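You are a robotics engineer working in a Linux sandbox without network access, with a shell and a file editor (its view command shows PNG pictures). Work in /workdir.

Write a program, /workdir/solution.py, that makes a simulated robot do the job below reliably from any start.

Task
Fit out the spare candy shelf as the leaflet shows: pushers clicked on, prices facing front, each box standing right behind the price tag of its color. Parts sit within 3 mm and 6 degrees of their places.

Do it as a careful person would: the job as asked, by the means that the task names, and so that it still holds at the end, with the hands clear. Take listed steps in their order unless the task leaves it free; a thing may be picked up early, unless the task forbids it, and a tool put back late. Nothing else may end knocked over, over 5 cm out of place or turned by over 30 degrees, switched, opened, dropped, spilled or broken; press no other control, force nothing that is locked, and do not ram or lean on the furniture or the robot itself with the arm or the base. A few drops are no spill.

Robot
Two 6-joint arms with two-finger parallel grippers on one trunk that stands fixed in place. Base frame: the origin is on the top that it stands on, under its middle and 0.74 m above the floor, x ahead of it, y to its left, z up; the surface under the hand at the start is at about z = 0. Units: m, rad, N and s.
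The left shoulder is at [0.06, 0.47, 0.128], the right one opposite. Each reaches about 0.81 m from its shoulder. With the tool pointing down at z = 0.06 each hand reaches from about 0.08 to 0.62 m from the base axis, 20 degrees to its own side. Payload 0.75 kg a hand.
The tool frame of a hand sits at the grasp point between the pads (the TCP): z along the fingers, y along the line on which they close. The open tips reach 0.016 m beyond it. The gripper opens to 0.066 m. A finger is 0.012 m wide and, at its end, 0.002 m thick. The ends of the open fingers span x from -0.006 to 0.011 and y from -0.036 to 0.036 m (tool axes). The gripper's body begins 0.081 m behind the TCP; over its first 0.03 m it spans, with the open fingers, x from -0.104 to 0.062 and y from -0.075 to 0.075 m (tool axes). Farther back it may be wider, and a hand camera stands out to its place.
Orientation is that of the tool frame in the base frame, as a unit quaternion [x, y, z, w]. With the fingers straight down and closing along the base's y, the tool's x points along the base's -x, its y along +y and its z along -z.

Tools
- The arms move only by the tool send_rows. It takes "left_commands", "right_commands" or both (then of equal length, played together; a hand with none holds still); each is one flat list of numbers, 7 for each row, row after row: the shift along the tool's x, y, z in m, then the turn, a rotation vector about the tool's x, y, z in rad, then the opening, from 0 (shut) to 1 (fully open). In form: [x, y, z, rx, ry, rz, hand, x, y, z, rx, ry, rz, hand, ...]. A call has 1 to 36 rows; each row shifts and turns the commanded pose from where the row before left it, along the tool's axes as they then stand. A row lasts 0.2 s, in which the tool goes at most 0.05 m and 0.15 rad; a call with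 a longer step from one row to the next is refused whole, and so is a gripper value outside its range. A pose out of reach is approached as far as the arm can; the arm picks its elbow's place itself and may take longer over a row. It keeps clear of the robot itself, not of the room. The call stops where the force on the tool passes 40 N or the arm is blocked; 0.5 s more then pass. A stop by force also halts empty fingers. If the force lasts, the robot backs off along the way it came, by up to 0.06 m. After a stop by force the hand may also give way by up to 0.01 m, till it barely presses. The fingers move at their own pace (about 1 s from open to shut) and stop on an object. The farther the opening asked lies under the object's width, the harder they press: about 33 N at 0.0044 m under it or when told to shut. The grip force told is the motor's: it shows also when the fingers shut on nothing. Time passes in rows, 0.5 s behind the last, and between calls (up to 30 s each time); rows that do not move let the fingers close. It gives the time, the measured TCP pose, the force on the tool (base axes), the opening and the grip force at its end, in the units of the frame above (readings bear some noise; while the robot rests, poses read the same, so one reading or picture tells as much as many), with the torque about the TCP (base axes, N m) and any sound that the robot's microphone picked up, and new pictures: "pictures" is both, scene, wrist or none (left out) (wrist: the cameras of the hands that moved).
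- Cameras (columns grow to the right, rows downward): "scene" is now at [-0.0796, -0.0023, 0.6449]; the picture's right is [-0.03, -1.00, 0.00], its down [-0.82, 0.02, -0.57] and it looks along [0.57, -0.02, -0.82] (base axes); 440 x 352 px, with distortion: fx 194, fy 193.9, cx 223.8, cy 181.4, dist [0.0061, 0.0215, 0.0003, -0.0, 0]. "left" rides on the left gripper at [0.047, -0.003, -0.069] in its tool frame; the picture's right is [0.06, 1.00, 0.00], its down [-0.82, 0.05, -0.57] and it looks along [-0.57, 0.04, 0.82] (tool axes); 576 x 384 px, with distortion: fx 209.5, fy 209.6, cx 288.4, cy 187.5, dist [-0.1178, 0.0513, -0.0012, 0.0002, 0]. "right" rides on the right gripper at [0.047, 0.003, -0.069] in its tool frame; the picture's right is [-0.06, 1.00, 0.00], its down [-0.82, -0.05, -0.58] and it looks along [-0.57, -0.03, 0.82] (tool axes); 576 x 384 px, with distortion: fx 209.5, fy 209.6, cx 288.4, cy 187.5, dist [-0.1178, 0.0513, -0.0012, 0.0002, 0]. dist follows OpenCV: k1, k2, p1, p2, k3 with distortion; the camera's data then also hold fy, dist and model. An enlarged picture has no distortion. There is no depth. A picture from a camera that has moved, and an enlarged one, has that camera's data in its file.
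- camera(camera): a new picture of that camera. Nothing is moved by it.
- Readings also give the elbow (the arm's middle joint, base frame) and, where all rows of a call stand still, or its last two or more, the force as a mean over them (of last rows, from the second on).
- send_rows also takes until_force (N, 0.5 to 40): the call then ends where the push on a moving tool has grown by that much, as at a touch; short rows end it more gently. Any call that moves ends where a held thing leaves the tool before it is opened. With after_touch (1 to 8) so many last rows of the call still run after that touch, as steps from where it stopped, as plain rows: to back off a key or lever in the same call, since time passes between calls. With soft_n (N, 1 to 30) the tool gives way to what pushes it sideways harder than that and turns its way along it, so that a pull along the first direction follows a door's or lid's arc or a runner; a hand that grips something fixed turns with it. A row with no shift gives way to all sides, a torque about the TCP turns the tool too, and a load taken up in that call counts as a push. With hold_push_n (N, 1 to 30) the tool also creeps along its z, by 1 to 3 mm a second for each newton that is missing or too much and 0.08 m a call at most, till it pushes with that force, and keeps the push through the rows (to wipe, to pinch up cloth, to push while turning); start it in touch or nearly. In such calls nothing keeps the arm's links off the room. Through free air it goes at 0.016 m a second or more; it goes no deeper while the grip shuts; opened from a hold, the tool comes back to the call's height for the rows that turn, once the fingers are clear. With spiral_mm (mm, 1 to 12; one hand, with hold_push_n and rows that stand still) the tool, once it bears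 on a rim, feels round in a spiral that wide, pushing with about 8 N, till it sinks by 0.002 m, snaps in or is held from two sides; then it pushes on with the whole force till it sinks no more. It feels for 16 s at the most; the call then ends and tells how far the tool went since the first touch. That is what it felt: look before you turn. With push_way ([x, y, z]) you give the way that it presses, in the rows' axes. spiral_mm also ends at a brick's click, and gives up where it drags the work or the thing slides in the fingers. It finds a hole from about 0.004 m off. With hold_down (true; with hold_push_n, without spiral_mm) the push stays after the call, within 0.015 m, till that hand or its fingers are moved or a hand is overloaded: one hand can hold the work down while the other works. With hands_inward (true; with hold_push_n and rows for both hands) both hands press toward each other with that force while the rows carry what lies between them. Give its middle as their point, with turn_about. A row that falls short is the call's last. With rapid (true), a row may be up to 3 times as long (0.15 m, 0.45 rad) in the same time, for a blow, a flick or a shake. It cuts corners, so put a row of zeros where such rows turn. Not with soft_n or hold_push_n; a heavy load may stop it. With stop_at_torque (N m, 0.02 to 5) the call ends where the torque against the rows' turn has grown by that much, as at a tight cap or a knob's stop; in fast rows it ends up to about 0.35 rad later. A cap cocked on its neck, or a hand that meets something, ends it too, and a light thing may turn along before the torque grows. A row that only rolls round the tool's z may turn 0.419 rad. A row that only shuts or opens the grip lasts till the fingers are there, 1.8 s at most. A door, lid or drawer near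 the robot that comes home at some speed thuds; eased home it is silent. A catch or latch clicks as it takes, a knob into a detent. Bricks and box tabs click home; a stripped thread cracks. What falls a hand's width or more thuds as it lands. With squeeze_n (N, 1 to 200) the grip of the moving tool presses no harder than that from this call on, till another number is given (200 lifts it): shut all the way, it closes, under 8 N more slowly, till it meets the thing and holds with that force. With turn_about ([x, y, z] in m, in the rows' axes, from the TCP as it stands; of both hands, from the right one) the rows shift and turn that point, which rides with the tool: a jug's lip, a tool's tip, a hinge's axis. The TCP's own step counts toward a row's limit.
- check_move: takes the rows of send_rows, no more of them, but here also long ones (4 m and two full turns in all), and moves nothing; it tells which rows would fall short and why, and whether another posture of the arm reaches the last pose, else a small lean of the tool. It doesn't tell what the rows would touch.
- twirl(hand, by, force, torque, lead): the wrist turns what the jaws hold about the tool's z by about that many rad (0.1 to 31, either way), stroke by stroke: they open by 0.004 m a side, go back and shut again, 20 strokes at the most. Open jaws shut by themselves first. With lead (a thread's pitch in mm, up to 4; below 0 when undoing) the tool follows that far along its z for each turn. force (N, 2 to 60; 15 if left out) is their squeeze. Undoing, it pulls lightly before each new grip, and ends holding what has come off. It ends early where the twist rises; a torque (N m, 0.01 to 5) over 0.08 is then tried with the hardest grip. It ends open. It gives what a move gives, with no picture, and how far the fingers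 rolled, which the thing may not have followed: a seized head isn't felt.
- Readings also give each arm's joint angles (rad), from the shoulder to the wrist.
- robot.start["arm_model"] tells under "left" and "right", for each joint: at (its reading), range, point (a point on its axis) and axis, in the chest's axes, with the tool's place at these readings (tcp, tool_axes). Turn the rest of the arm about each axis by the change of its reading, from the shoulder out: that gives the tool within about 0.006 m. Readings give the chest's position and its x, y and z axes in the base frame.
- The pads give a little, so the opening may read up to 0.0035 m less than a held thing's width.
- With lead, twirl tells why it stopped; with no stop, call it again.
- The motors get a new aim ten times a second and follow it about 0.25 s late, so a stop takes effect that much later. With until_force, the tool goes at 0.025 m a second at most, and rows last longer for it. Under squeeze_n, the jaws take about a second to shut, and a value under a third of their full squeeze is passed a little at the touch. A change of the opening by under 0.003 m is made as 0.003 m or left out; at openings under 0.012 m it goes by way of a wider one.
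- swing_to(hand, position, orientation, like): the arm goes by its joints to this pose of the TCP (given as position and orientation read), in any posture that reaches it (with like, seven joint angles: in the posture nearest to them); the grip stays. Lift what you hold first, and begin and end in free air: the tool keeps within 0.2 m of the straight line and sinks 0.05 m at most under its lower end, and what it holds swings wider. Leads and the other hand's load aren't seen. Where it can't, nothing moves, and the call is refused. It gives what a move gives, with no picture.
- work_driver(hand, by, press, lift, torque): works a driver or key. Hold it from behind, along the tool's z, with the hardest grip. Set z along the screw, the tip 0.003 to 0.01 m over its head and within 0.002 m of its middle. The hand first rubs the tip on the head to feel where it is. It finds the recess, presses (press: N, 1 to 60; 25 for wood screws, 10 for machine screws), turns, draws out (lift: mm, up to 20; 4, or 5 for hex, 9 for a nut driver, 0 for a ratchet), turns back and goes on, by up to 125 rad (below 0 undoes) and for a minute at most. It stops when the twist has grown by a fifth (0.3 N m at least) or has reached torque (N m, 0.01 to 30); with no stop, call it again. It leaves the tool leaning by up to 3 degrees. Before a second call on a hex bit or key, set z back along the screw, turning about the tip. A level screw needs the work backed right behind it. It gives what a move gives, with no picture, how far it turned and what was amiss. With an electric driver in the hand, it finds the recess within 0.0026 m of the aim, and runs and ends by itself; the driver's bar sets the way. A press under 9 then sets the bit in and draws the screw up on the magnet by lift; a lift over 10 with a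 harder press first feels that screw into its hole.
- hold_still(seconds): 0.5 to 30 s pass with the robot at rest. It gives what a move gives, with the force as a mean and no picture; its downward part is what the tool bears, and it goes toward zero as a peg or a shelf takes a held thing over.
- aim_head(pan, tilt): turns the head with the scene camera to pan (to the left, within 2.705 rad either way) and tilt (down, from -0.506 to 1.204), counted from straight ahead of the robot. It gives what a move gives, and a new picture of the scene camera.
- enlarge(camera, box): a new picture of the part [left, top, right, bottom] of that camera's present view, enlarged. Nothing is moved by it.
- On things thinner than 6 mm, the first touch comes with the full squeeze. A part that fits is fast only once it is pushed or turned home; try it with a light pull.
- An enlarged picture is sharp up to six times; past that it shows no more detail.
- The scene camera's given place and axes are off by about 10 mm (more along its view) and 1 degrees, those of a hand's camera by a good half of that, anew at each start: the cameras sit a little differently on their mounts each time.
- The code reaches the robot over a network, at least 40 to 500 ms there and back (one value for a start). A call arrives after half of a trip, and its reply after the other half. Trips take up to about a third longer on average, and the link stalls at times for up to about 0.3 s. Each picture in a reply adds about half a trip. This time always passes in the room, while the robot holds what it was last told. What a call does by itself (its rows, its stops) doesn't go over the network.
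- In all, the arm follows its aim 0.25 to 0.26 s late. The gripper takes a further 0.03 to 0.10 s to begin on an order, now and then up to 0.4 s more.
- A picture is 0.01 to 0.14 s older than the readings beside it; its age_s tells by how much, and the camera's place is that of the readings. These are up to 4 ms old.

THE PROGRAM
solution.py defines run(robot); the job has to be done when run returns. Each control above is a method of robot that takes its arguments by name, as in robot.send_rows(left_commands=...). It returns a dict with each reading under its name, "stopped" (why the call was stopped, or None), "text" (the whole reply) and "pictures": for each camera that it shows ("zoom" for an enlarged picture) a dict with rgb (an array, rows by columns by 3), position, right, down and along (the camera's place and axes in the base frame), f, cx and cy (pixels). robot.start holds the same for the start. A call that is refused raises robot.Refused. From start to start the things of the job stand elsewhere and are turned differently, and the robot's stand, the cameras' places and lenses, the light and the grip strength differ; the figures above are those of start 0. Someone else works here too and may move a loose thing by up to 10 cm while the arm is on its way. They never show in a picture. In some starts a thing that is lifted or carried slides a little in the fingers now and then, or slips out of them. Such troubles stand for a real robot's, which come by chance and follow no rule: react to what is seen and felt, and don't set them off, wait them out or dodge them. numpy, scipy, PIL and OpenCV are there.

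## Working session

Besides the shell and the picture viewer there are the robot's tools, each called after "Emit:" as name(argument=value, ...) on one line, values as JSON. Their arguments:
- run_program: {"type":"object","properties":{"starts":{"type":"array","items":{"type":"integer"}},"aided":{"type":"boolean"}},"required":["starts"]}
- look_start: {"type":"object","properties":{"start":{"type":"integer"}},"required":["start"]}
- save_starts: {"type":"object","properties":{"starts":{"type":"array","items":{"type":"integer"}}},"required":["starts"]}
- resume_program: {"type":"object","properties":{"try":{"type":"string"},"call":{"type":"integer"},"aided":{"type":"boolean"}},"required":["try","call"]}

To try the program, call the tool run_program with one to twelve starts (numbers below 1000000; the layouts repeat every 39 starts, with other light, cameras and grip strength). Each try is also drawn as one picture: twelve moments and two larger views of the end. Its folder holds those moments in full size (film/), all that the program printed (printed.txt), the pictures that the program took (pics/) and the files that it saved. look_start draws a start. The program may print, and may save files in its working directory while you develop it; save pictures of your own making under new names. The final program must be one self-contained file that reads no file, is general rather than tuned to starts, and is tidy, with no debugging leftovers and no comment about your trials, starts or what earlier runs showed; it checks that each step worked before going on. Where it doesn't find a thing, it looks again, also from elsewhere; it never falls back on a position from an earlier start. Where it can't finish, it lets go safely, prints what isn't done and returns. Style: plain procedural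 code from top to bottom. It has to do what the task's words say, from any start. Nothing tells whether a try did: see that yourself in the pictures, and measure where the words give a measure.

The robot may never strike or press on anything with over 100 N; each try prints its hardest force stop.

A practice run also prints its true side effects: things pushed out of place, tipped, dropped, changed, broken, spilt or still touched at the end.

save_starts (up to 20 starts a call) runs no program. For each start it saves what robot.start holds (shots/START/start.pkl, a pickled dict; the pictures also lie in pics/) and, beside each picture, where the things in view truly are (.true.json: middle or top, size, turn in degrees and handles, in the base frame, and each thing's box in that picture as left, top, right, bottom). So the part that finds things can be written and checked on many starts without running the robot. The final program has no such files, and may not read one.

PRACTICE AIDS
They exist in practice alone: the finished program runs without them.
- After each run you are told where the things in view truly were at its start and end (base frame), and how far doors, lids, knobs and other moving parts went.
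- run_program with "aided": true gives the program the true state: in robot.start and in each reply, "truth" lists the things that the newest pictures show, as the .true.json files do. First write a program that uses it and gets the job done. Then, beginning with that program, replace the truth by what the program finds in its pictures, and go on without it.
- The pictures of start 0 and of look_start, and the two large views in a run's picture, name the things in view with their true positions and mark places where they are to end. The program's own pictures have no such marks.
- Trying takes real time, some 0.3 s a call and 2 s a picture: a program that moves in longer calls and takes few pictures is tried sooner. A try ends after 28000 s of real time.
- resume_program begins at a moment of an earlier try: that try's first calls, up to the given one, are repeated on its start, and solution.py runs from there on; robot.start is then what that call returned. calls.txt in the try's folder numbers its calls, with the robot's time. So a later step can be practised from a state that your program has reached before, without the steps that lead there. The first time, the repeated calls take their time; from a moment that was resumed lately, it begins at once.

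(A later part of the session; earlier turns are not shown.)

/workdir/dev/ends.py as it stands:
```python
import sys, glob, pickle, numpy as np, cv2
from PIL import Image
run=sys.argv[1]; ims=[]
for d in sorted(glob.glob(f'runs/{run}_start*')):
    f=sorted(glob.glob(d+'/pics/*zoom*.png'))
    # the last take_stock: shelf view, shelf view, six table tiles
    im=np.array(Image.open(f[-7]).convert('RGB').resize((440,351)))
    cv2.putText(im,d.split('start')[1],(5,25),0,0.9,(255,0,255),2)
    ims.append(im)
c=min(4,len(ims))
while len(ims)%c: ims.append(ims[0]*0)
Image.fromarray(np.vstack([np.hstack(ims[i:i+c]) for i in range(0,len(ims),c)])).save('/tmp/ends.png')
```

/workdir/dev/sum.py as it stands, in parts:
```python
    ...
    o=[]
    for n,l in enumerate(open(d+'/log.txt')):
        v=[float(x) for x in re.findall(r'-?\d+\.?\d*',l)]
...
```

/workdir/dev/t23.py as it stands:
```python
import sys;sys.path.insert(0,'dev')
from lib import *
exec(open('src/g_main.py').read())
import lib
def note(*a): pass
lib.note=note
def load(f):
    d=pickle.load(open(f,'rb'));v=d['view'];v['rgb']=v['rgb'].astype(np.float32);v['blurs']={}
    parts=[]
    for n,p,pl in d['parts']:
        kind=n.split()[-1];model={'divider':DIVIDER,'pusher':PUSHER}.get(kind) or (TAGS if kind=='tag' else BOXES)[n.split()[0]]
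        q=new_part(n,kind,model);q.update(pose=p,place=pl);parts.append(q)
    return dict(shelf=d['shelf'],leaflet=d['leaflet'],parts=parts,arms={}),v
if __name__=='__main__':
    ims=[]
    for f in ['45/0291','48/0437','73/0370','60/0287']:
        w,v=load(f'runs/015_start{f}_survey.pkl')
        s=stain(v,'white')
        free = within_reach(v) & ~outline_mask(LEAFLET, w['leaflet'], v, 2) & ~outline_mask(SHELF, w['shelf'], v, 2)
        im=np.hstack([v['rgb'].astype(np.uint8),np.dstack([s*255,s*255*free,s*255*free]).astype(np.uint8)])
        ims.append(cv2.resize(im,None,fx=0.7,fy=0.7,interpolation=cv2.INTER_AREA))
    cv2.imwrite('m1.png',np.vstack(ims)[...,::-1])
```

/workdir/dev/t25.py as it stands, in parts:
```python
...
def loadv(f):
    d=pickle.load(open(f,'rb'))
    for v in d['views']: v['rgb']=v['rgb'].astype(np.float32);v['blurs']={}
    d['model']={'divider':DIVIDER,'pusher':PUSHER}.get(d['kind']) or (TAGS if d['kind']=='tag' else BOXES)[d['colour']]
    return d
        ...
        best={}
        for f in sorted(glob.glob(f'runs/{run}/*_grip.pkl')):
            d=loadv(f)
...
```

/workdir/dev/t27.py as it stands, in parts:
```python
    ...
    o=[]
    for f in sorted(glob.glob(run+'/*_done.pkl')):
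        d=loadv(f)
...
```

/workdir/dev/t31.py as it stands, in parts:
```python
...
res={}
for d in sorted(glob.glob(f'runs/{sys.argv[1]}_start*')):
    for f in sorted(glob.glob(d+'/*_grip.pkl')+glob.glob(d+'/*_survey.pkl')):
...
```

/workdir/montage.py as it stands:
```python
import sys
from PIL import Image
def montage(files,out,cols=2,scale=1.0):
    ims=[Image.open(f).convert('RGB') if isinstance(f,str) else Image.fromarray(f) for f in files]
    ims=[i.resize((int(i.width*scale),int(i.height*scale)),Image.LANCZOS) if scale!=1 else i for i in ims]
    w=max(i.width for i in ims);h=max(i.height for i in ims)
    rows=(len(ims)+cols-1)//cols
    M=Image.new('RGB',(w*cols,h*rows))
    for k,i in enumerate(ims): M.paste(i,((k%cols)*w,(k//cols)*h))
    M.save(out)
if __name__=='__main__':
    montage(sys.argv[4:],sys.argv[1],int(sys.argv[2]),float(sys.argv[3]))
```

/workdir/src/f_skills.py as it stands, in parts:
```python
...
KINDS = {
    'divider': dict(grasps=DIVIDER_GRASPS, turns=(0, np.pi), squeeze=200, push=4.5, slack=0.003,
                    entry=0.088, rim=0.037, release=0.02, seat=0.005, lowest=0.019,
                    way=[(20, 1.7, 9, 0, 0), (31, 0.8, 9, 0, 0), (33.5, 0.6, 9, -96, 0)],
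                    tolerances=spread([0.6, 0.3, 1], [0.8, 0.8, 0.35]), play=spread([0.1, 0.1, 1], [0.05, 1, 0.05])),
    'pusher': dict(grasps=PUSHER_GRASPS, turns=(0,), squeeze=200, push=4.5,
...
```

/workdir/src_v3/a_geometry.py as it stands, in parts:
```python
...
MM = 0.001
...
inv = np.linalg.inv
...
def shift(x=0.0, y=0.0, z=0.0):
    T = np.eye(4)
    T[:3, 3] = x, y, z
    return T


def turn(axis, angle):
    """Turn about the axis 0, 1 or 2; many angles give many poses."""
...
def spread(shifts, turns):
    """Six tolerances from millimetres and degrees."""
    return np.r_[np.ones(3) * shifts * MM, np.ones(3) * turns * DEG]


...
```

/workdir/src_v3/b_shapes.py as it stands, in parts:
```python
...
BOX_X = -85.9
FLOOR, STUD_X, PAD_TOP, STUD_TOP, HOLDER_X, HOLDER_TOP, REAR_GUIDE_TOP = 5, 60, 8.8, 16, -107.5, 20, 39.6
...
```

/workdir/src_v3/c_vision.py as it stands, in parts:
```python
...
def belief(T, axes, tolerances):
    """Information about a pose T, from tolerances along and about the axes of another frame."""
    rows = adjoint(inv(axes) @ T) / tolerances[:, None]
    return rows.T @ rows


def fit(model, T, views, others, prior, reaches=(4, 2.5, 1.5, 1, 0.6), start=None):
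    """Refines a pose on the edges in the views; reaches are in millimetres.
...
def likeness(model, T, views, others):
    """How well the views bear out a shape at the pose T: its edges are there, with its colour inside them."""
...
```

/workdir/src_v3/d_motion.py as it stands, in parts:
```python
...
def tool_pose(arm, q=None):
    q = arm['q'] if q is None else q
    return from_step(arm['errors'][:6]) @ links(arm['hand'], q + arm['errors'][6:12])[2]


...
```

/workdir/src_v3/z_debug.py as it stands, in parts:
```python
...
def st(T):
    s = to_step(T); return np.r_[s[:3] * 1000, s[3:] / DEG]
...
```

View /tmp/ends.png

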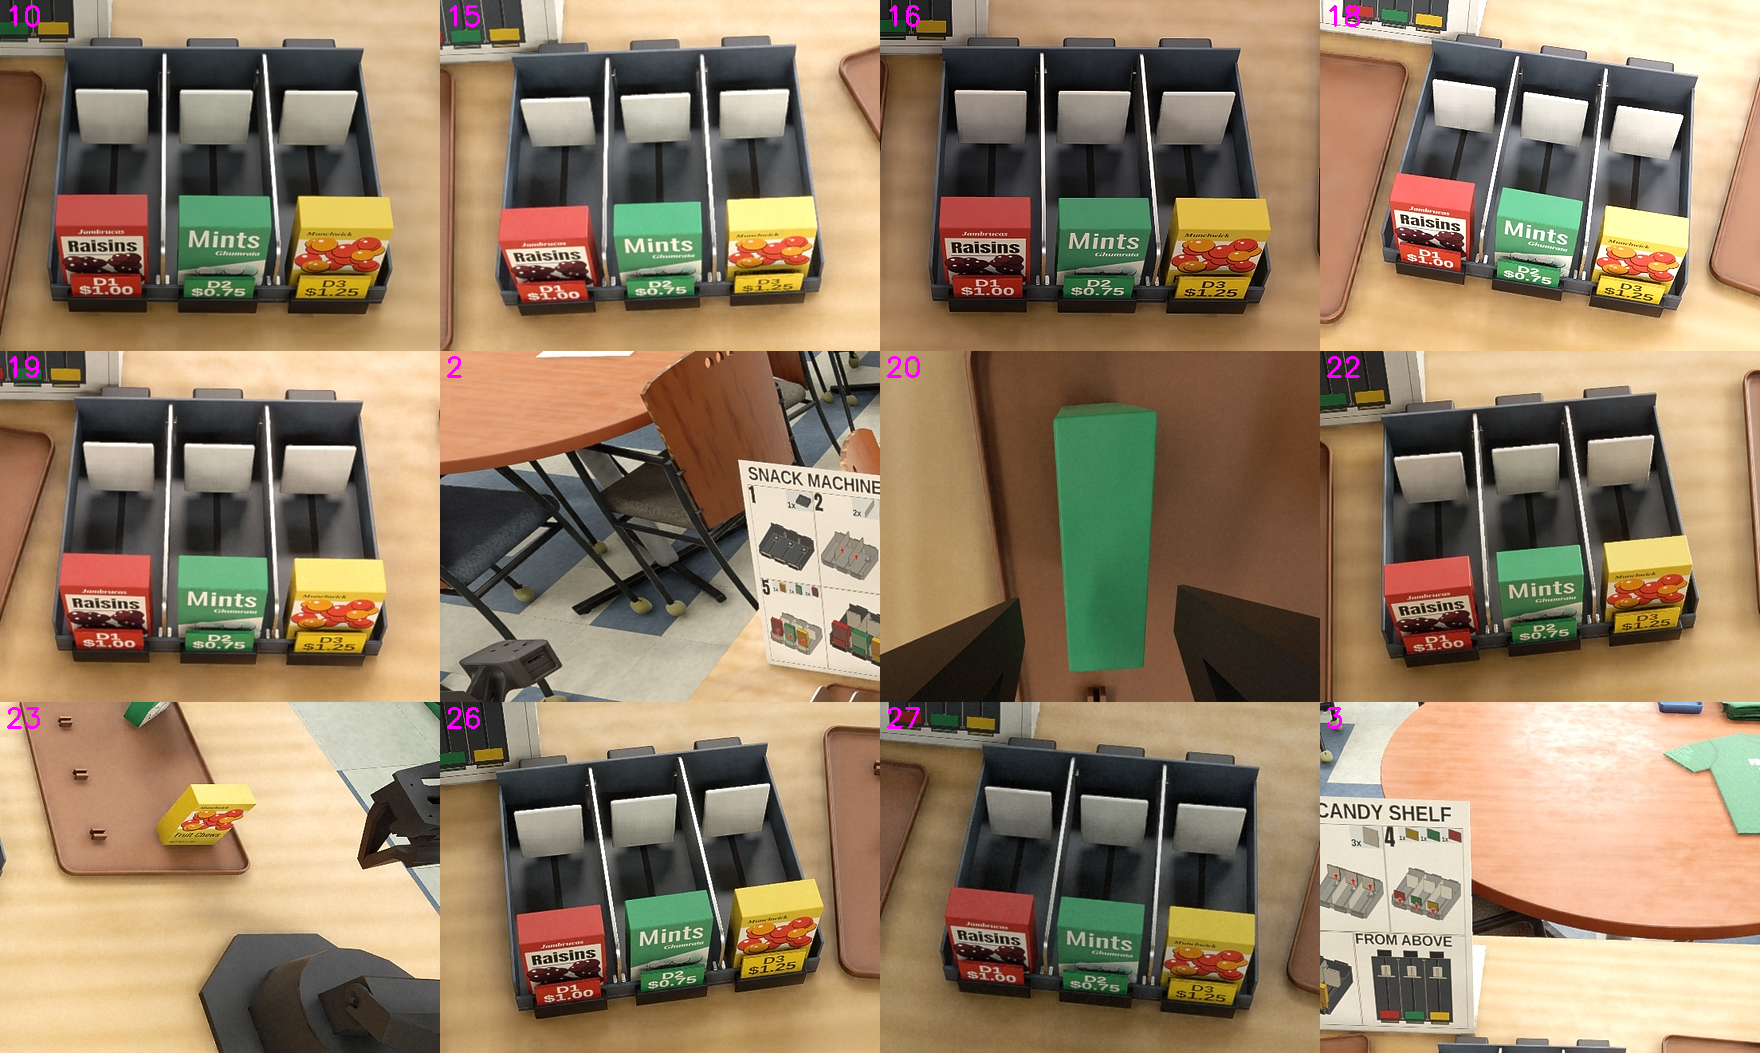

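```bash
cd /workdir && sed -i "s/f=sorted(glob.glob(d+'\/pics\/\*zoom\*.png'))/f=sorted(glob.glob(d+'\/pics\/*zoom*.png'),key=lambda s:int(s.split('\/')[-1].split('_')[0]))/" dev/ends.py; cat > dev/t30.py <<'E'
import sys,re; sys.path[:0]=['dev','.']
from t25 import *
np.set_printoptions(precision=1,suppress=True,linewidth=200,floatmode='fixed',sign=' ')
kind=sys.argv[2]
rows=[]
for d in sorted(glob.glob(f'runs/{sys.argv[1]}_start*')):
    fs=sorted(glob.glob(d+'/*_grip.pkl')+glob.glob(d+'/*_done.pkl'))
    log=open(d+'/log.txt').read()
    for a,b in zip(fs,fs[1:]):
        if 'done' in b:
            A,B=loadv(a),loadv(b)
            if B['kind']!=kind:continue
            y={'red':81,'green':0,'yellow':-81}[B['colour']]
            S=shift((BOX_X if kind=='box' else HOLDER_X)*MM,y*MM,KINDS[kind]['seat'])
            arm=[x for x in A['arms'].values() if x['holds']][0]
            f=lambda D: st(inv(D['shelf']@S)@(D['T'] if (inv(D['shelf'])@D['T'])[0,0]>0 else D['T']@turn(2,np.pi)))
            low=[l for l in log[:log.index(a.split('/')[-1][:-4])].splitlines() if 'lower' in l][-1]
            rows.append((abs(f(B)[4]),b[9:-9],B['colour'][0],arm['hand'][0],f(A),'->',f(B)[[0,1,4]],(inv(A['shelf'])@tool_pose(arm))[1,2].round(1),low.split('z')[1],st(inv(A['shelf'])@B['shelf'])[:2]))
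for r in sorted(rows,key=lambda r:-r[0]):print(*r[1:])
E
python3 dev/t30.py 01[67] tag
```

```text
start3/0539 g r [ 0.3  0.6  0.6  1.0 -0.1  0.4] -> [ 1.8  0.2 -6.9] 0.0  8.4 [1.8 7.  7.6]  [-0.0 -0.0]
start20/0459 r r [-0.1  0.7  0.1  0.6  0.5 -0.3] -> [ 1.6  0.6 -6.6] 0.0  7.8 [ -7.3 -13.5   7.7]  [-0.1 -0.0]
start26/0534 g r [-0.3 -0.2 -0.0  0.2 -0.1  0.6] -> [-1.7 -0.3  6.6] 0.0  8.2 [1.2 2.8 8.6]  [-0.0 -0.0]
start20/0622 g r [-0.4  1.1 -0.6  1.5  1.0 -0.1] -> [ 1.6  0.4 -6.5] 0.0  8.2 [-0.8  3.2 11. ]  [ 0.0 -0.1]
start23/0793 y r [-0.9 -0.3  0.3 -1.0  0.2  0.0] -> [-1.5  0.0  6.1] -0.0  8.3 [-1.9 -7.1 10.1]  [ 0.0 -0.0]
start18/0434 r r [-0.4  0.2  0.5  0.7 -0.3  0.1] -> [-1.4 -0.6  5.6] 0.0  8.5 [3.8 8.  7.1]  [ 0.0  0.0]
start10/0467 r r [-0.0 -0.0 -0.2 -0.0 -0.4 -0.3] -> [ 1.2  0.4 -5.6] 0.0  8.1 [3.9 9.  7.8]  [ 0.0 -0.0]
start15/0611 y r [-0.4  1.5  0.6  2.3  0.5  0.4] -> [ 1.4  0.2 -5.3] -0.1  7.8 [-2.6 -7.8 10. ]  [-0.0 -0.0]
start26/0667 y r [-0.4  0.2  0.3 -0.1  0.7  0.3] -> [-1.0  0.2  4.8] -0.0  8.2 [-6.5 -9.1 10.4]  [-0.0  0.0]
start27/0547 y r [-0.2 -0.7  0.2 -0.3 -0.1 -0.4] -> [-1.0 -0.4  3.6] -0.1  8.1 [ 0.5  2.5 10.2]  [ 0.0 -0.1]
start19/0599 y r [-0.5 -0.5  1.6  1.1  0.3  1.4] -> [-1.3 -0.2  3.3] 0.0  9.4 [-3.7  1.2  7.7]  [-0.0 -0.0]
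start10/0597 g r [-0.2  0.5  0.3 -0.9 -0.4  0.6] -> [ 0.6  0.2 -3.2] -0.0  8.3 [0.6 3.5 9.1]  [-0.0  0.0]
start22/0593 y r [-0.2  0.3  0.2  0.1  0.4  0.4] -> [-0.7  0.2  2.5] -0.0  8.2 [-0.1  1.4  8.8]  [ 0.0  0.1]
start23/0733 g r [ 0.1  0.8  0.6 -0.6  0.1 -1.7] -> [-0.7  0.6  2.3] -0.2  9.5 [ -2.9 -11.3  11.2]  [-0.0 -0.0]
start18/0638 y r [-0.1  0.4  0.2 -0.6  0.1 -0.8] -> [-0.8  0.5  1.9] 0.0  8.3 [ 0.9  0.7 10. ]  [-0.0 -0.0]
start18/0503 r l [-0.5 -0.6  0.1  0.5  0.3  0.1] -> [-1.0 -0.6  1.9] -0.0  8.0 [ 0.1 -1.6  9.7]  [-0.0  0.0]
start7/0531 y r [-0.5 -0.6  0.3  0.0  0.2  0.5] -> [-0.6 -0.6  1.8] -0.1  7.8 [ 1.   3.5 10.1]  [-0.0 -0.0]
start23/0851 y r [-0.6 -0.6 -0.0  0.1  1.0  0.6] -> [-0.8 -0.4  1.8] 0.0  7.8 [-2.  -1.8  9.7]  [ 0.0  0.1]
start20/0829 y r [-0.2  0.1  0.8 -1.7  0.6 -0.2] -> [-0.6  0.4  1.7] -0.1  8.2 [-2.4 -7.9 11.1]  [ 0.0 -0.1]
start22/0461 r r [-0.1  0.1  1.2 -0.6 -0.3 -0.0] -> [-0.4  0.1  1.7] 0.1  7.7 [1.  6.4 8.2]  [-0.0  0.0]
start3/0614 g l [ 0.2 -0.7  0.1 -0.1  0.1 -0.4] -> [-0.3 -0.7  1.3] -0.1  8.6 [ 0.8 -3.8 10.3]  [-0.1 -0.1]
start26/0598 g r [-0.0 -0.0 -0.1 -0.4 -0.2  0.6] -> [-0.4 -0.0  1.3] 0.0  8.1 [ -5.1 -10.7   9.1]  [ 0.1 -0.0]
start16/0497 g r [-0.0  1.1 -0.3  1.2  0.9  0.2] -> [-0.4  0.6  1.2] 0.0  8.2 [-0.5  3.8  9.8]  [ 0.0 -0.0]
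start7/0394 r r [ 0.2  0.6  0.2  0.0 -0.5 -0.3] -> [ 0.1  0.5 -1.1] 0.0  8.3 [ 1.1  4.7 10. ]  [-0.0  0.0]
start22/0533 g r [-0.8 -0.5  0.3  1.3  1.3  0.1] -> [-0.3 -0.5  1.1] 0.0  7.6 [-1.6 -1.1  9.6]  [-0.0 -0.2]
start19/0457 r r [ 0.6  0.7  0.4  0.9  0.3 -0.9] -> [-0.3  0.1  1.1] 0.0  8.0 [-1.3 -2.4  8.7]  [-0.0 -0.0]
start26/0441 r r [-0.4  0.4 -0.4 -0.3 -0.0  0.8] -> [-0.3  0.5  1.1] 0.0  7.7 [1.9 7.5 9.9]  [-0.0 -0.0]
start23/0433 r r [ 0.7  0.4 -0.5  0.0 -0.8 -0.8] -> [-0.4  0.3  1.0] 0.0  8.0 [-2.1 -9.8  9.3]  [-0.0  0.1]
start15/0547 g r [ 0.2  0.7  1.8 -0.0  0.4  0.6] -> [ 0.0  0.4 -1.0] -0.0  8.4 [ 0.6  2.9 10.1]  [-0.0 -0.0]
start50/0464 r r [ 0.5  1.1  0.3  1.6 -0.5 -1.7] -> [-0.4 -0.4  1.0] 0.2  8.8 [3.5 9.5 7.6]  [-0.0  0.1]
start16/0435 r r [-0.1 -0.3  0.4  0.5 -0.0 -0.1] -> [-0.5 -0.5  1.0] 0.0  8.4 [3.1 5.9 9.3]  [-0.0 -0.1]
start20/0695 g r [-0.4  0.2 -0.5  1.3  0.9 -0.4] -> [-0.5 -0.1  0.9] 0.1  8.1 [1.2 4.3 6.2]  [-0.0 -0.0]
start10/0536 r l [ 0.7 -0.2  1.9 -0.1  0.8  0.4] -> [-0.1 -0.0  0.9] -0.0  7.5 [ 1.1 -0.6  9.7]  [-0.0 -0.0]
start19/0519 g r [-0.4 -0.1 -0.1 -0.4  0.9  0.3] -> [-0.3  0.0  0.9] -0.1  7.5 [ -4.7 -10.5  10.3]  [-0.0 -0.0]
start10/0659 y r [ 0.4 -0.0  0.2  0.1  0.1 -0.0] -> [ 0.0 -0.4  0.8] -0.1  8.2 [ 0.6  3.2 10. ]  [-0.0  0.0]
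start7/0469 g r [-0.4 -0.6  0.4 -0.2  0.7 -0.3] -> [-0.5 -0.4  0.8] -0.1  8.1 [-3.9 -8.5  6.5]  [-0.0  0.0]
start27/0423 r r [-0.4  0.8  1.5 -0.7  0.7  0.1] -> [-0.4  0.7  0.6] 0.1  7.6 [0.5 1.9 9.4]  [ 0.0 -0.1]
start21/0532 g r [-0.8 -0.3  0.7  2.3  0.8 -0.0] -> [-0.2 -0.6  0.6] 0.0  8.3 [1.5 7.3 8. ]  [-0.0 -0.1]
start16/0566 y r [-0.6 -0.3 -0.1  0.8  0.6 -0.2] -> [-0.7 -0.4  0.5] 0.0  8.0 [-1.5 -0.4  6.6]  [ 0.0  0.1]
start20/0552 r l [ 0.2 -0.2  0.3 -0.7 -0.0 -0.8] -> [ 0.3 -0.1 -0.5] -0.1  8.5 [ 0.2 -2.7 10.2]  [-0.0  0.0]
start18/0574 g r [-0.3  0.7  0.1  0.1 -0.0 -0.2] -> [-0.5  0.6  0.3] -0.2  8.2 [ -5.2 -14.4  12.2]  [-0.0  0.0]
start21/0474 r r [ 0.7  1.0  1.2 -0.0 -0.7 -0.3] -> [ 0.5  0.9  0.3] 0.4  8.0 [3.6 9.4 7.4]  [-0.0 -0.0]
start20/0769 r l [ 0.5 -0.6  0.9 -0.1 -0.6 -0.1] -> [ 0.0 -0.5  0.3] -0.1  8.1 [ 0.2 -1.8 11.5]  [-0.0  0.0]
start3/0473 r r [ 0.3 -0.1  1.0 -0.6  0.3  0.4] -> [ 0.1  0.2  0.3] 0.1  8.2 [2.4 8.6 8.6]  [-0.0 -0.1]
start50/0610 y r [-0.1  1.3  0.7  2.3 -0.1 -0.7] -> [-0.1 -0.3  0.3] 0.0  7.9 [-1.9 -4.4  7.7]  [-0.0  0.0]
start50/0525 g r [-0.1 -0.4  0.0 -0.5  0.6  0.1] -> [ 0.0 -0.5  0.2] 0.0  8.1 [1.  6.5 8.8]  [-0.0  0.1]
start15/0484 r r [ 0.2  0.8  0.3  1.1 -0.7 -1.0] -> [ 0.3  0.2  0.2] 0.2  8.3 [2.4 9.8 6. ]  [-0.1 -0.0]
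start27/0486 g r [ 0.1  0.5  0.2 -0.2  0.1  0.4] -> [ 0.2  0.5 -0.1] -0.1  8.3 [ -5.5 -14.5   9.1]  [-0.0  0.0]
start21/0594 y r [ 0.2  0.2  0.1 -0.1  0.8 -0.2] -> [-0.1  0.2 -0.0] 0.0  8.1 [-0.5 -1.3 10.4]  [-0.0 -0.0]
```

```bash
cd /workdir && python3 montage.py /tmp/m.png 1 1 runs/017_start3/0539_done.jpg runs/017_start26/0534_done.jpg runs/017_start20/0459_done.jpg; grep -E "(done|stock) yellow price" runs/017_start15/log.txt runs/017_start26/log.txt runs/017_start27/log.txt | cut -c10-130;  grep -E "(done|stock) green price" runs/017_start10/log.txt | cut -c1-130
```

```text
start15/log.txt:   0611_done yellow price tag like 0.70 off [-0.4  0.2 -0.8 -0.2 -5.3  0. ] 1124.9
start15/log.txt:   0616_stock yellow price tag like 0.83 off [-0.2  0.1 -0.5 -0.5 -4.6 -0. ] 1139.2
start15/log.txt:   0692_stock yellow price tag like 0.83 off [-0.2  0.1 -0.5 -0.5 -4.6 -0. ] 1262.0
start15/log.txt:   0753_stock yellow price tag like 0.83 off [-0.2  0.1 -0.5 -0.5 -4.6 -0. ] 1362.2
start15/log.txt:   0821_stock yellow price tag like 0.80 off [-0.2  0.  -0.4 -0.2 -4.6 -0. ] 1472.9
start26/log.txt:   0667_done yellow price tag like 0.88 off [0.6 0.1 0.2 0.2 4.8 0.1] 969.2
start26/log.txt:   0672_stock yellow price tag like 0.84 off [0.3 0.2 0.5 0.4 5.5 0.1] 982.7
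start26/log.txt:   0734_stock yellow price tag like 0.84 off [0.3 0.1 0.5 0.4 5.4 0.1] 1071.9
start26/log.txt:   0793_stock yellow price tag like 0.84 off [0.3 0.1 0.5 0.4 5.4 0.1] 1153.8
start26/log.txt:   0853_stock yellow price tag like 0.73 off [ 0.2 -0.   0.6  0.7  4.4  0.1] 1233.7
start27/log.txt:   0547_done yellow price tag like 0.93 off [ 0.2 -0.4  0.2  0.1  3.6 -0.4] 808.4
start27/log.txt:   0553_stock yellow price tag like 0.84 off [ 0.1 -0.4  0.5  0.4  3.3 -0. ] 827.2
start27/log.txt:   0616_stock yellow price tag like 0.84 off [ 0.1 -0.3  0.5  0.4  3.2 -0. ] 911.6
start27/log.txt:   0633_stock yellow price tag like 0.84 off [ 0.1 -0.3  0.5  0.4  3.3 -0. ] 931.5
start27/log.txt:   0700_stock yellow price tag like 0.84 off [ 0.1 -0.3  0.5  0.4  3.2 -0. ] 1044.7
start27/log.txt:   0781_stock yellow price tag like 0.78 off [ 0.1 -0.3  0.4  0.3  2.5 -0. ] 1141.7
   0597_done green price tag like 0.93 off [-0.4  0.2  0.1 -0.  -3.2  0.1] 845.6
   0602_stock green price tag like 0.88 off [-0.1  0.1 -0.3 -0.3 -3.   0. ] 857.2
   0664_stock green price tag like 0.88 off [-0.1  0.1 -0.3 -0.4 -3.1  0. ] 932.8
   0728_stock green price tag like 0.88 off [-0.1  0.1 -0.3 -0.4 -3.   0. ] 1013.5
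   0790_stock green price tag like 0.88 off [-0.1  0.1 -0.3 -0.4 -3.1  0. ] 1088.1
   0853_stock green price tag like 0.86 off [-0.1  0.1 -0.4 -0.5 -2.7  0. ] 1173.9
   0915_stock green price tag like 0.86 off [-0.1  0.1 -0.4 -0.4 -2.7 -0. ] 1250.7
```

View /tmp/m.png

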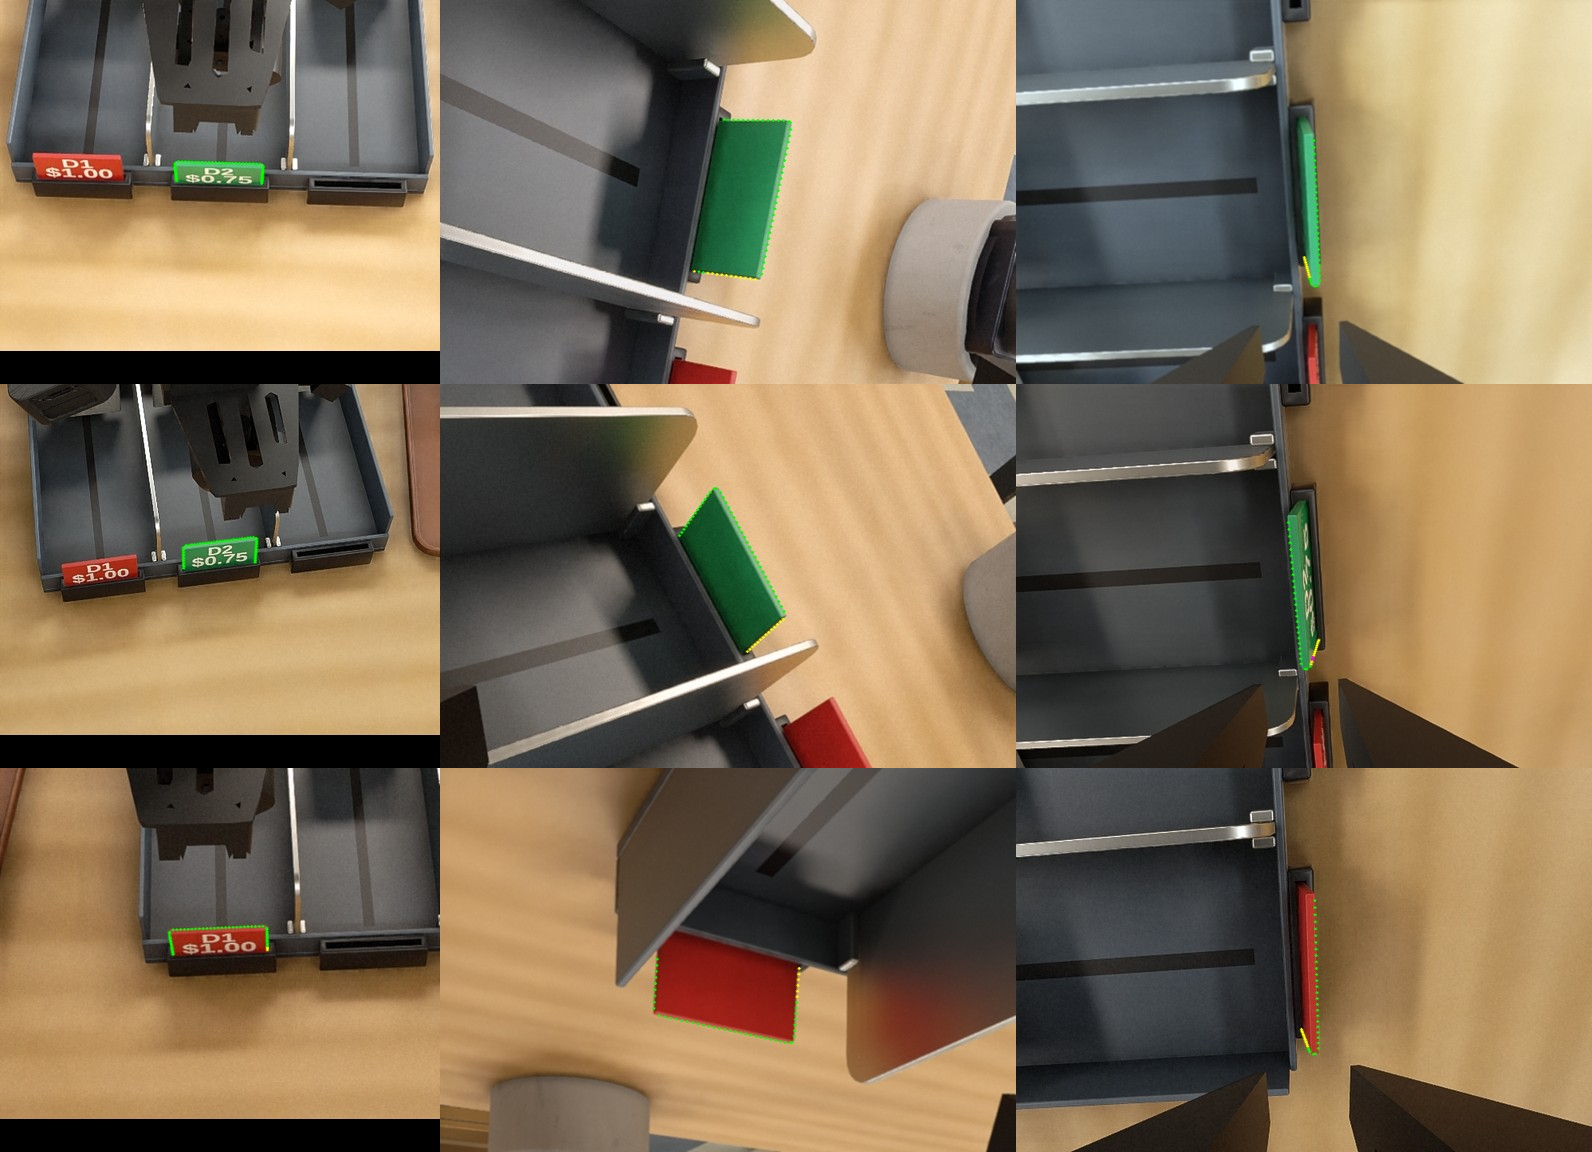

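```bash
cd /workdir && cat > dev/t32.py <<'E'
import sys,re; sys.path[:0]=['dev','.']
from t25 import *
np.set_printoptions(precision=1,suppress=True,linewidth=200,floatmode='fixed',sign=' ')
for f in 'start3/0539 start20/0459 start26/0534 start20/0622 start23/0793 start18/0434 start10/0467 start15/0611 start26/0667 start27/0547 start16/0435'.split():
    B=loadv(f'runs/017_{f}_done.pkl');y={'red':81,'green':0,'yellow':-81}[B['colour']]
    seat=B['shelf']@shift(HOLDER_X*MM,y*MM,0.008);out=[]
    for tol in (spread(3,10),spread([0.3,0.3,0.7],[1,5,0.3])):
        T,s,_=fit(B['model'],seat,B['views'],B['others'],belief(seat,seat@shift(z=0.006),tol),(6,4,2.5,1.5,1,0.6))
        out+=[st(inv(seat)@T),round(s,2),round(likeness(B['model'],T,B['views'],B['others']),2)]
    print(f,*out)
E
python3 dev/t32.py; awk '/PLAN green price/,/PLAN yellow price/' runs/017_start23/log.txt | cut -c1-130 | grep -v -E "view|shelf" | head -90
```

```text
start3/0539 [ 0.4  0.2  0.0  0.0 -4.7 -0.2] 0.92 0.92 [ 0.4  0.2  0.0 -0.1 -4.8 -0.1] 0.92 0.92
start20/0459 [ 0.1  0.6 -0.2 -0.3 -4.4 -0.2] 0.92 0.91 [ 0.3  0.5 -0.2 -0.4 -4.7 -0.1] 0.91 0.91
start26/0534 [-0.6 -0.4  0.3  0.1  4.9 -0.2] 0.84 0.86 [-0.5 -0.2  0.3  0.1  4.7 -0.1] 0.83 0.85
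start20/0622 [-0.4  0.7 -0.1 -0.0 -3.5 -0.1] 0.87 0.88 [ 0.5  0.4  0.0 -0.2 -4.9  0.0] 0.83 0.86
start23/0793 [-1.5  0.1 -2.2  0.6  6.5  0.1] 0.6 0.63 [-0.6  0.0  0.4 -0.1  4.7  0.0] 0.71 0.69
start18/0434 [-1.2 -0.6 -0.3 -1.4  5.3 -0.2] 0.85 0.87 [-0.5  0.1  0.2  0.0  4.2 -0.0] 0.87 0.92
start10/0467 [ 0.2  0.2 -0.3 -0.5 -4.2  0.2] 0.9 0.9 [ 0.4  0.2 -0.2 -0.5 -4.5  0.1] 0.89 0.9
start15/0611 [-1.5  0.9 -1.0  0.8 -0.9 -0.6] 0.64 0.65 [ 0.4  0.2 -0.8 -0.2 -3.9  0.0] 0.7 0.7
start26/0667 [-0.4 -0.0  0.2  0.1  3.8  0.1] 0.83 0.85 [-0.4 -0.0  0.2  0.1  3.8  0.0] 0.83 0.85
start27/0547 [-0.6 -0.5  0.2  0.0  2.9 -0.4] 0.95 0.93 [-0.5 -0.4  0.2  0.2  2.7 -0.2] 0.94 0.93
start16/0435 [-0.8 -0.6 -0.2 -0.5  1.4  0.0] 0.9 0.91 [-0.1 -0.4 -0.2 -0.3  0.3 -0.0] 0.89 0.9
PLAN green price tag 1.9 [('right', 133)] 807.9
   0447_take green price tag like 0.88 moved [-0.   0.3  0.2  0.1 -0.8 -0.6] 818.1
   0450_take green price tag like 0.87 moved [ 0.8  0.2 -0.1 -0.  -1.  -0. ] 822.7
   closed 0.0019 [ 0.4 -0.1  1.3 -0.2  0.1  0.3]
   0460_grip green price tag like 0.69 moved [ 0.6  0.1 -0.8 -0.1 -0.9  1. ] 842.5
   0468_grip green price tag like 0.68 moved [-0.   0.1 -0.2  0.1 -0.3  0.2] 851.9
     lower [-0.1 -0.1  0.2  0.4 -0. ] z 28.4 [-0.1 -1.8  1.5] 
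     lower [-0.3 -0.1  0.   0.5 -0. ] z 26.0 [-0.6 -4.   0.9] 
     lower [-0.1  0.3  0.   0.5 -0. ] z 24.6 [-0.8 -3.5  1.4] 
     lower [-0.6 -0.1 -0.2  0.6 -0. ] z 22.7 [-1.6 -6.2  0.5] 
     lower [-0.3  0.4 -0.3  0.6 -0. ] z 20.8 [-2.9 -7.6  0.1] 
     lower [ 0.1  0.6 -0.1  0.6 -0. ] z 18.8 [1.1 5.4 1.1] 
     lower [-0.2  0.7 -0.   0.6 -0. ] z 18.4 [0.8 7.1 4.6] 
     lower [-0.3  0.6  0.3  0.5 -0. ] z 18.3 [0.9 7.  6.5] 
   NOT IN [-0.3  0.6 10.3  0.3  0.5 -0. ]
   0482_grip green price tag like 0.71 moved [ 0.2 -0.3  1.3 -0.2  0.2  0.1] 870.6
     lower [-0.7  1.5 -0.1  0.7 -0.1] z 20.9 [1.6 3.9 0.9] 
     lower [ 0.2 -0.9 -0.2  0.7 -0.3] z 17.6 [0.9 4.1 0.8] 
     lower [-0.5 -0.2 -0.1  0.6 -0.4] z 16.8 [2.  4.5 5.8] 
   NOT IN [-0.5 -0.2  8.8 -0.1  0.6 -0.4]
   0496_grip green price tag like 0.71 moved [-0.2 -0.  -0.1 -0.   0.2 -0.1] 889.5
     lower [ 0.5  1.5 -0.2  0.5 -0.3] z 21.4 [1.6 3.6 1.4] 
     lower [-0.  -0.4 -0.4  0.5 -0.3] z 18.6 [1.2 4.1 1. ] 
     lower [-0.3 -0.3 -0.2  0.5 -0.2] z 17.2 [0.8 3.7 4.2] 
     lower [-0.6  0.1 -0.1  0.5 -0.2] z 16.6 [0.9 5.1 9.4] 
   NOT IN [-0.3  0.4  8.6 -0.1  0.5 -0.2]
   0506_grip green price tag like 0.71 moved [-0.1  0.1  0.2 -0.   0.1  0.3] 901.6
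     lower [ 0.6  1.1 -0.6  0.7 -0.4] z 21.5 [1.4 5.  0.9] 
     lower [ 0.2  0.5 -0.6  0.7 -0.4] z 19.8 [1.7 5.8 0.7] 
     lower [ 0.1 -0.9 -0.7  0.7 -0.4] z 17.5 [1.6 6.  0.1] 
     lower [-0.1 -0.3 -0.5  0.7 -0.4] z 16.5 [1.8 5.2 5.7] 
   NOT IN [-0.4 -0.6  8.5 -0.5  0.7 -0.4]
   0516_grip green price tag like 0.68 moved [ 0.2  0.2 -1.3  0.7 -0.3 -0.2] 913.7
   0525_grip green price tag like 0.70 moved [ 0.  -0.3 -0.4 -0.1  0.   0.2] 925.2
     lower [ 0.6  0.2  0.2 -0.1 -0.5] z 27.8 [0.7 1.1 2.8] 
     lower [-0.1 -0.2  0.1 -0.  -0.6] z 25.6 [0.9 1.2 2.4] 
     lower [-0.1  0.1  0.2 -0.  -0.5] z 25.1 [0.7 0.9 2.6] 
     lower [-0.2 -0.2 -0.1  0.1 -0.5] z 22.3 [ 0.4 -0.8  1.8] 
     lower [-0.3 -0.4 -0.2  0.1 -0.5] z 20.8 [-0.3 -2.6  1.4] 
     lower [-0.1  0.  -0.3  0.1 -0.5] z 19.0 [-1.1 -2.4  1.3] 
     lower [ 0.  -0.3 -0.4  0.1 -0.5] z 18.2 [-3.2 -6.5  2.9] 
     lower [ 0.  -0.3 -0.4  0.1 -0.5] z 18.1 [-3.3 -5.6  3.8] 
     lower [ 0.  -0.2 -0.4  0.1 -0.5] z 17.9 [-4.4 -8.7  7.3] 
   NOT IN [ 0.  -0.2  9.9 -0.4  0.1 -0.5]
   0539_grip green price tag like 0.71 moved [-0.1  0.   1.2 -0.1 -0.2  0. ] 944.1
     lower [ 0.1  0.8 -0.6  0.4 -0.6] z 20.6 [1.4 5.1 0.6] 
     lower [ 0.   0.7 -0.5  0.4 -0.6] z 18.9 [1.4 5.7 0.8] 
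     lower [-0.2 -0.2 -0.5  0.4 -0.6] z 17.3 [1.2 6.7 2.2] 
     lower [-0.1 -0.1 -0.4  0.3 -0.6] z 17.0 [0.3 6.  6.7] 
   NOT IN [ 0.2 -0.6  9.  -0.4  0.3 -0.6]
   0550_grip green price tag like 0.72 moved [-0.1 -0.2 -0.6 -0.   0.8  0.2] 958.0
     lower [-0.1  0.1 -1.3  0.2 -0.6] z 20.6 [1.6 4.2 1. ] 
     lower [-0.1  0.4 -1.1  0.1 -0.6] z 19.1 [1.7 4.1 1.8] 
     lower [ 0.   0.4 -1.   0.1 -0.7] z 18.9 [2.6 5.1 7.4] 
   NOT IN [-0.3  0.9 10.9 -1.   0.1 -0.7]
   0559_grip green price tag like 0.68 moved [ 0.2  0.2 -0.2  0.1 -0.3  0. ] 968.8
     lower [-0.2  0.9 -1.4  0.2 -0.7] z 23.2 [1.4 6.  0.4] 
     lower [ 0.   0.1 -1.4  0.2 -0.7] z 22.4 [1.8 6.9 0.1] 
     lower [ 0.5  0.5 -1.1  0.1 -0.7] z 20.3 [1.5 5.5 0.5] 
     lower [ 0.1 -0.3 -1.1  0.1 -0.7] z 18.3 [2.4 5.  0.5] 
     lower [-0.1  0.3 -0.9  0.1 -0.6] z 17.8 [2.1 5.4 4.7] 
     lower [-0.   0.7 -0.9  0.1 -0.6] z 17.6 [-0.2 -1.4  3.7] 
     lower [-0.   0.6 -0.9  0.1 -0.6] z 17.5 [-3.4 -6.1  5.3] 
   NOT IN [-0.   0.6  9.5 -0.9  0.1 -0.6]
   0572_grip green price tag like 0.70 moved [-0.1 -0.2  0.2  0.2  0.3  0.1] 985.8
   0581_grip green price tag like 0.66 moved [ 0.4  0.4 -0.3  0.2 -0.7 -0.2] 998.0
     lower [-0.3  0.3  1.   0.2  0.2] z 28.2 [0.2 1.8 2.4] 
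     lower [ 0.5 -0.4  0.9  0.2  0.2] z 26.6 [-0.4  1.7  2.6] 
     lower [-1.   0.6  0.9  0.3  0.3] z 24.4 [0.4 0.4 2.2] 
     lower [ 0.5 -0.1  0.9  0.3  0.1] z 22.5 [-0.1  1.1  2.6] 
     lower [0.3 0.4 1.  0.3 0.1] z 21.2 [0.8 1.1 2.6] 
     lower [ 0.  -0.1  0.9  0.3  0.2] z 19.0 [1.1 1.4 2.4] 
     lower [0.  0.2 1.  0.3 0.2] z 18.6 [0.8 1.1 4.1] 
     lower [0.1 0.2 1.  0.3 0.2] z 18.5 [ 0.3 -0.2  5.9] 
     lower [-0.   0.3  1.   0.3  0.1] z 18.3 [-0.8 -3.2  8.8] 
   NOT IN [-0.   0.3 10.3  1.   0.3  0.1]
   0596_grip green price tag like 0.68 moved [-0.  -0.2 -0.2 -0.2 -0.1 -0.1] 1018.5
     lower [ 0.2 -0.7  0.   0.9  0.3] z 24.4 [1.  4.3 0. ] 
     lower [0.4 0.8 0.4 0.8 0.3] z 23.5 [1.4 2.6 1. ] 
     lower [-0.6  0.5  0.4  0.8  0.3] z 20.9 [1.8 3.6 1.5] 
     lower [0.1 0.1 0.5 0.7 0.2] z 19.4 [0.4 3.3 1.8] 
     lower [0.2 0.2 0.6 0.7 0.2] z 19.2 [-0.4  3.1  6.9] 
   NOT IN [ 0.9  0.4 11.2  0.6  0.7  0.2]
   0607_grip green price tag like 0.69 moved [-0.2 -0.1  0.3 -0.   0.3 -0.1] 1032.3
     lower [-0.8  1.5 -0.6  1.1  0.5] z 23.7 [ 2.7  6.6 -0.5] 
     lower [ 1.1 -0.2 -0.6  1.   0.3] z 21.5 [ 2.   8.1 -0.8] 
     lower [ 0.5 -0.5 -0.5  1.   0.3] z 19.2 [ 2.7  6.5 -0.9] 
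     lower [ 1.1 -0.1 -0.3  0.8  0.3] z 18.0 [3.5 7.3 1.7] 
     lower [ 0.8 -0.1 -0.2  0.8  0.1] z 17.8 [3.1 6.4 4.7] 
   NOT IN [ 0.1 -0.3  9.8 -0.2  0.8  0.1]
```

```bash
cd /workdir && ls runs/017_start23/*grip.jpg | tr '\n' ' ' | sed 's/runs.017_start23.//g'; python3 montage.py /tmp/m.png 1 1 runs/017_start23/0468_grip.jpg runs/017_start23/0506_grip.jpg runs/017_start23/0733_done.jpg; awk '/PLAN green price/,/PLAN yellow price/' runs/017_start23/log.txt | grep view | head -12
```

```text
0082_grip.jpg 0091_grip.jpg 0115_grip.jpg 0145_grip.jpg 0168_grip.jpg 0176_grip.jpg 0196_grip.jpg 0230_grip.jpg 0239_grip.jpg 0286_grip.jpg 0295_grip.jpg 0339_grip.jpg 0347_grip.jpg 0395_grip.jpg 0404_grip.jpg 0426_grip.jpg 0460_grip.jpg 0468_grip.jpg 0482_grip.jpg 0496_grip.jpg 0506_grip.jpg 0516_grip.jpg 0525_grip.jpg 0539_grip.jpg 0550_grip.jpg 0559_grip.jpg 0572_grip.jpg 0581_grip.jpg 0596_grip.jpg 0607_grip.jpg 0618_grip.jpg 0628_grip.jpg 0637_grip.jpg 0645_grip.jpg 0661_grip.jpg 0673_grip.jpg 0684_grip.jpg 0697_grip.jpg 0707_grip.jpg 0726_grip.jpg 0760_grip.jpg 0768_grip.jpg 0786_grip.jpg 0818_grip.jpg 0826_grip.jpg 0844_grip.jpg 0877_grip.jpg 0886_grip.jpg 0907_grip.jpg 0940_grip.jpg 0948_grip.jpg 0968_grip.jpg 1001_grip.jpg 1009_grip.jpg 1029_grip.jpg     view scene 0.76 [-0.1  0.1  0.5 -0.   0.  -0. ]
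    view left 0.73 [ 0.3 -1.4  0.6 -0.4 -0.1  0.3]
    view right 0.86 [-0.5 -0.4 -0.2  0.1 -0.2 -0.1]
    view scene 0.76 [-0.1  0.2  0.5 -0.   0.  -0. ]
    view left 0.77 [ 0.2 -1.3  0.5 -0.3 -0.1  0.2]
    view right 0.83 [-0.4 -0.6 -0.4  0.1 -0.2 -0.1]
    view scene 0.75 [ 0.1  0.1  0.2 -0.   0.1 -0. ]
    view left 0.75 [ 0.1 -1.3  0.5 -0.3 -0.1  0.3]
    view right 0.76 [-0.7 -0.2 -0.3  0.1 -0.2 -0.1]
    view scene 0.73 [-0.1  0.1  0.6 -0.   0.1 -0. ]
    view left 0.76 [ 0.1 -1.4  0.6 -0.3 -0.1  0.3]
    view right 0.82 [-0.7 -0.3 -0.5  0.1 -0.2 -0.1]
```

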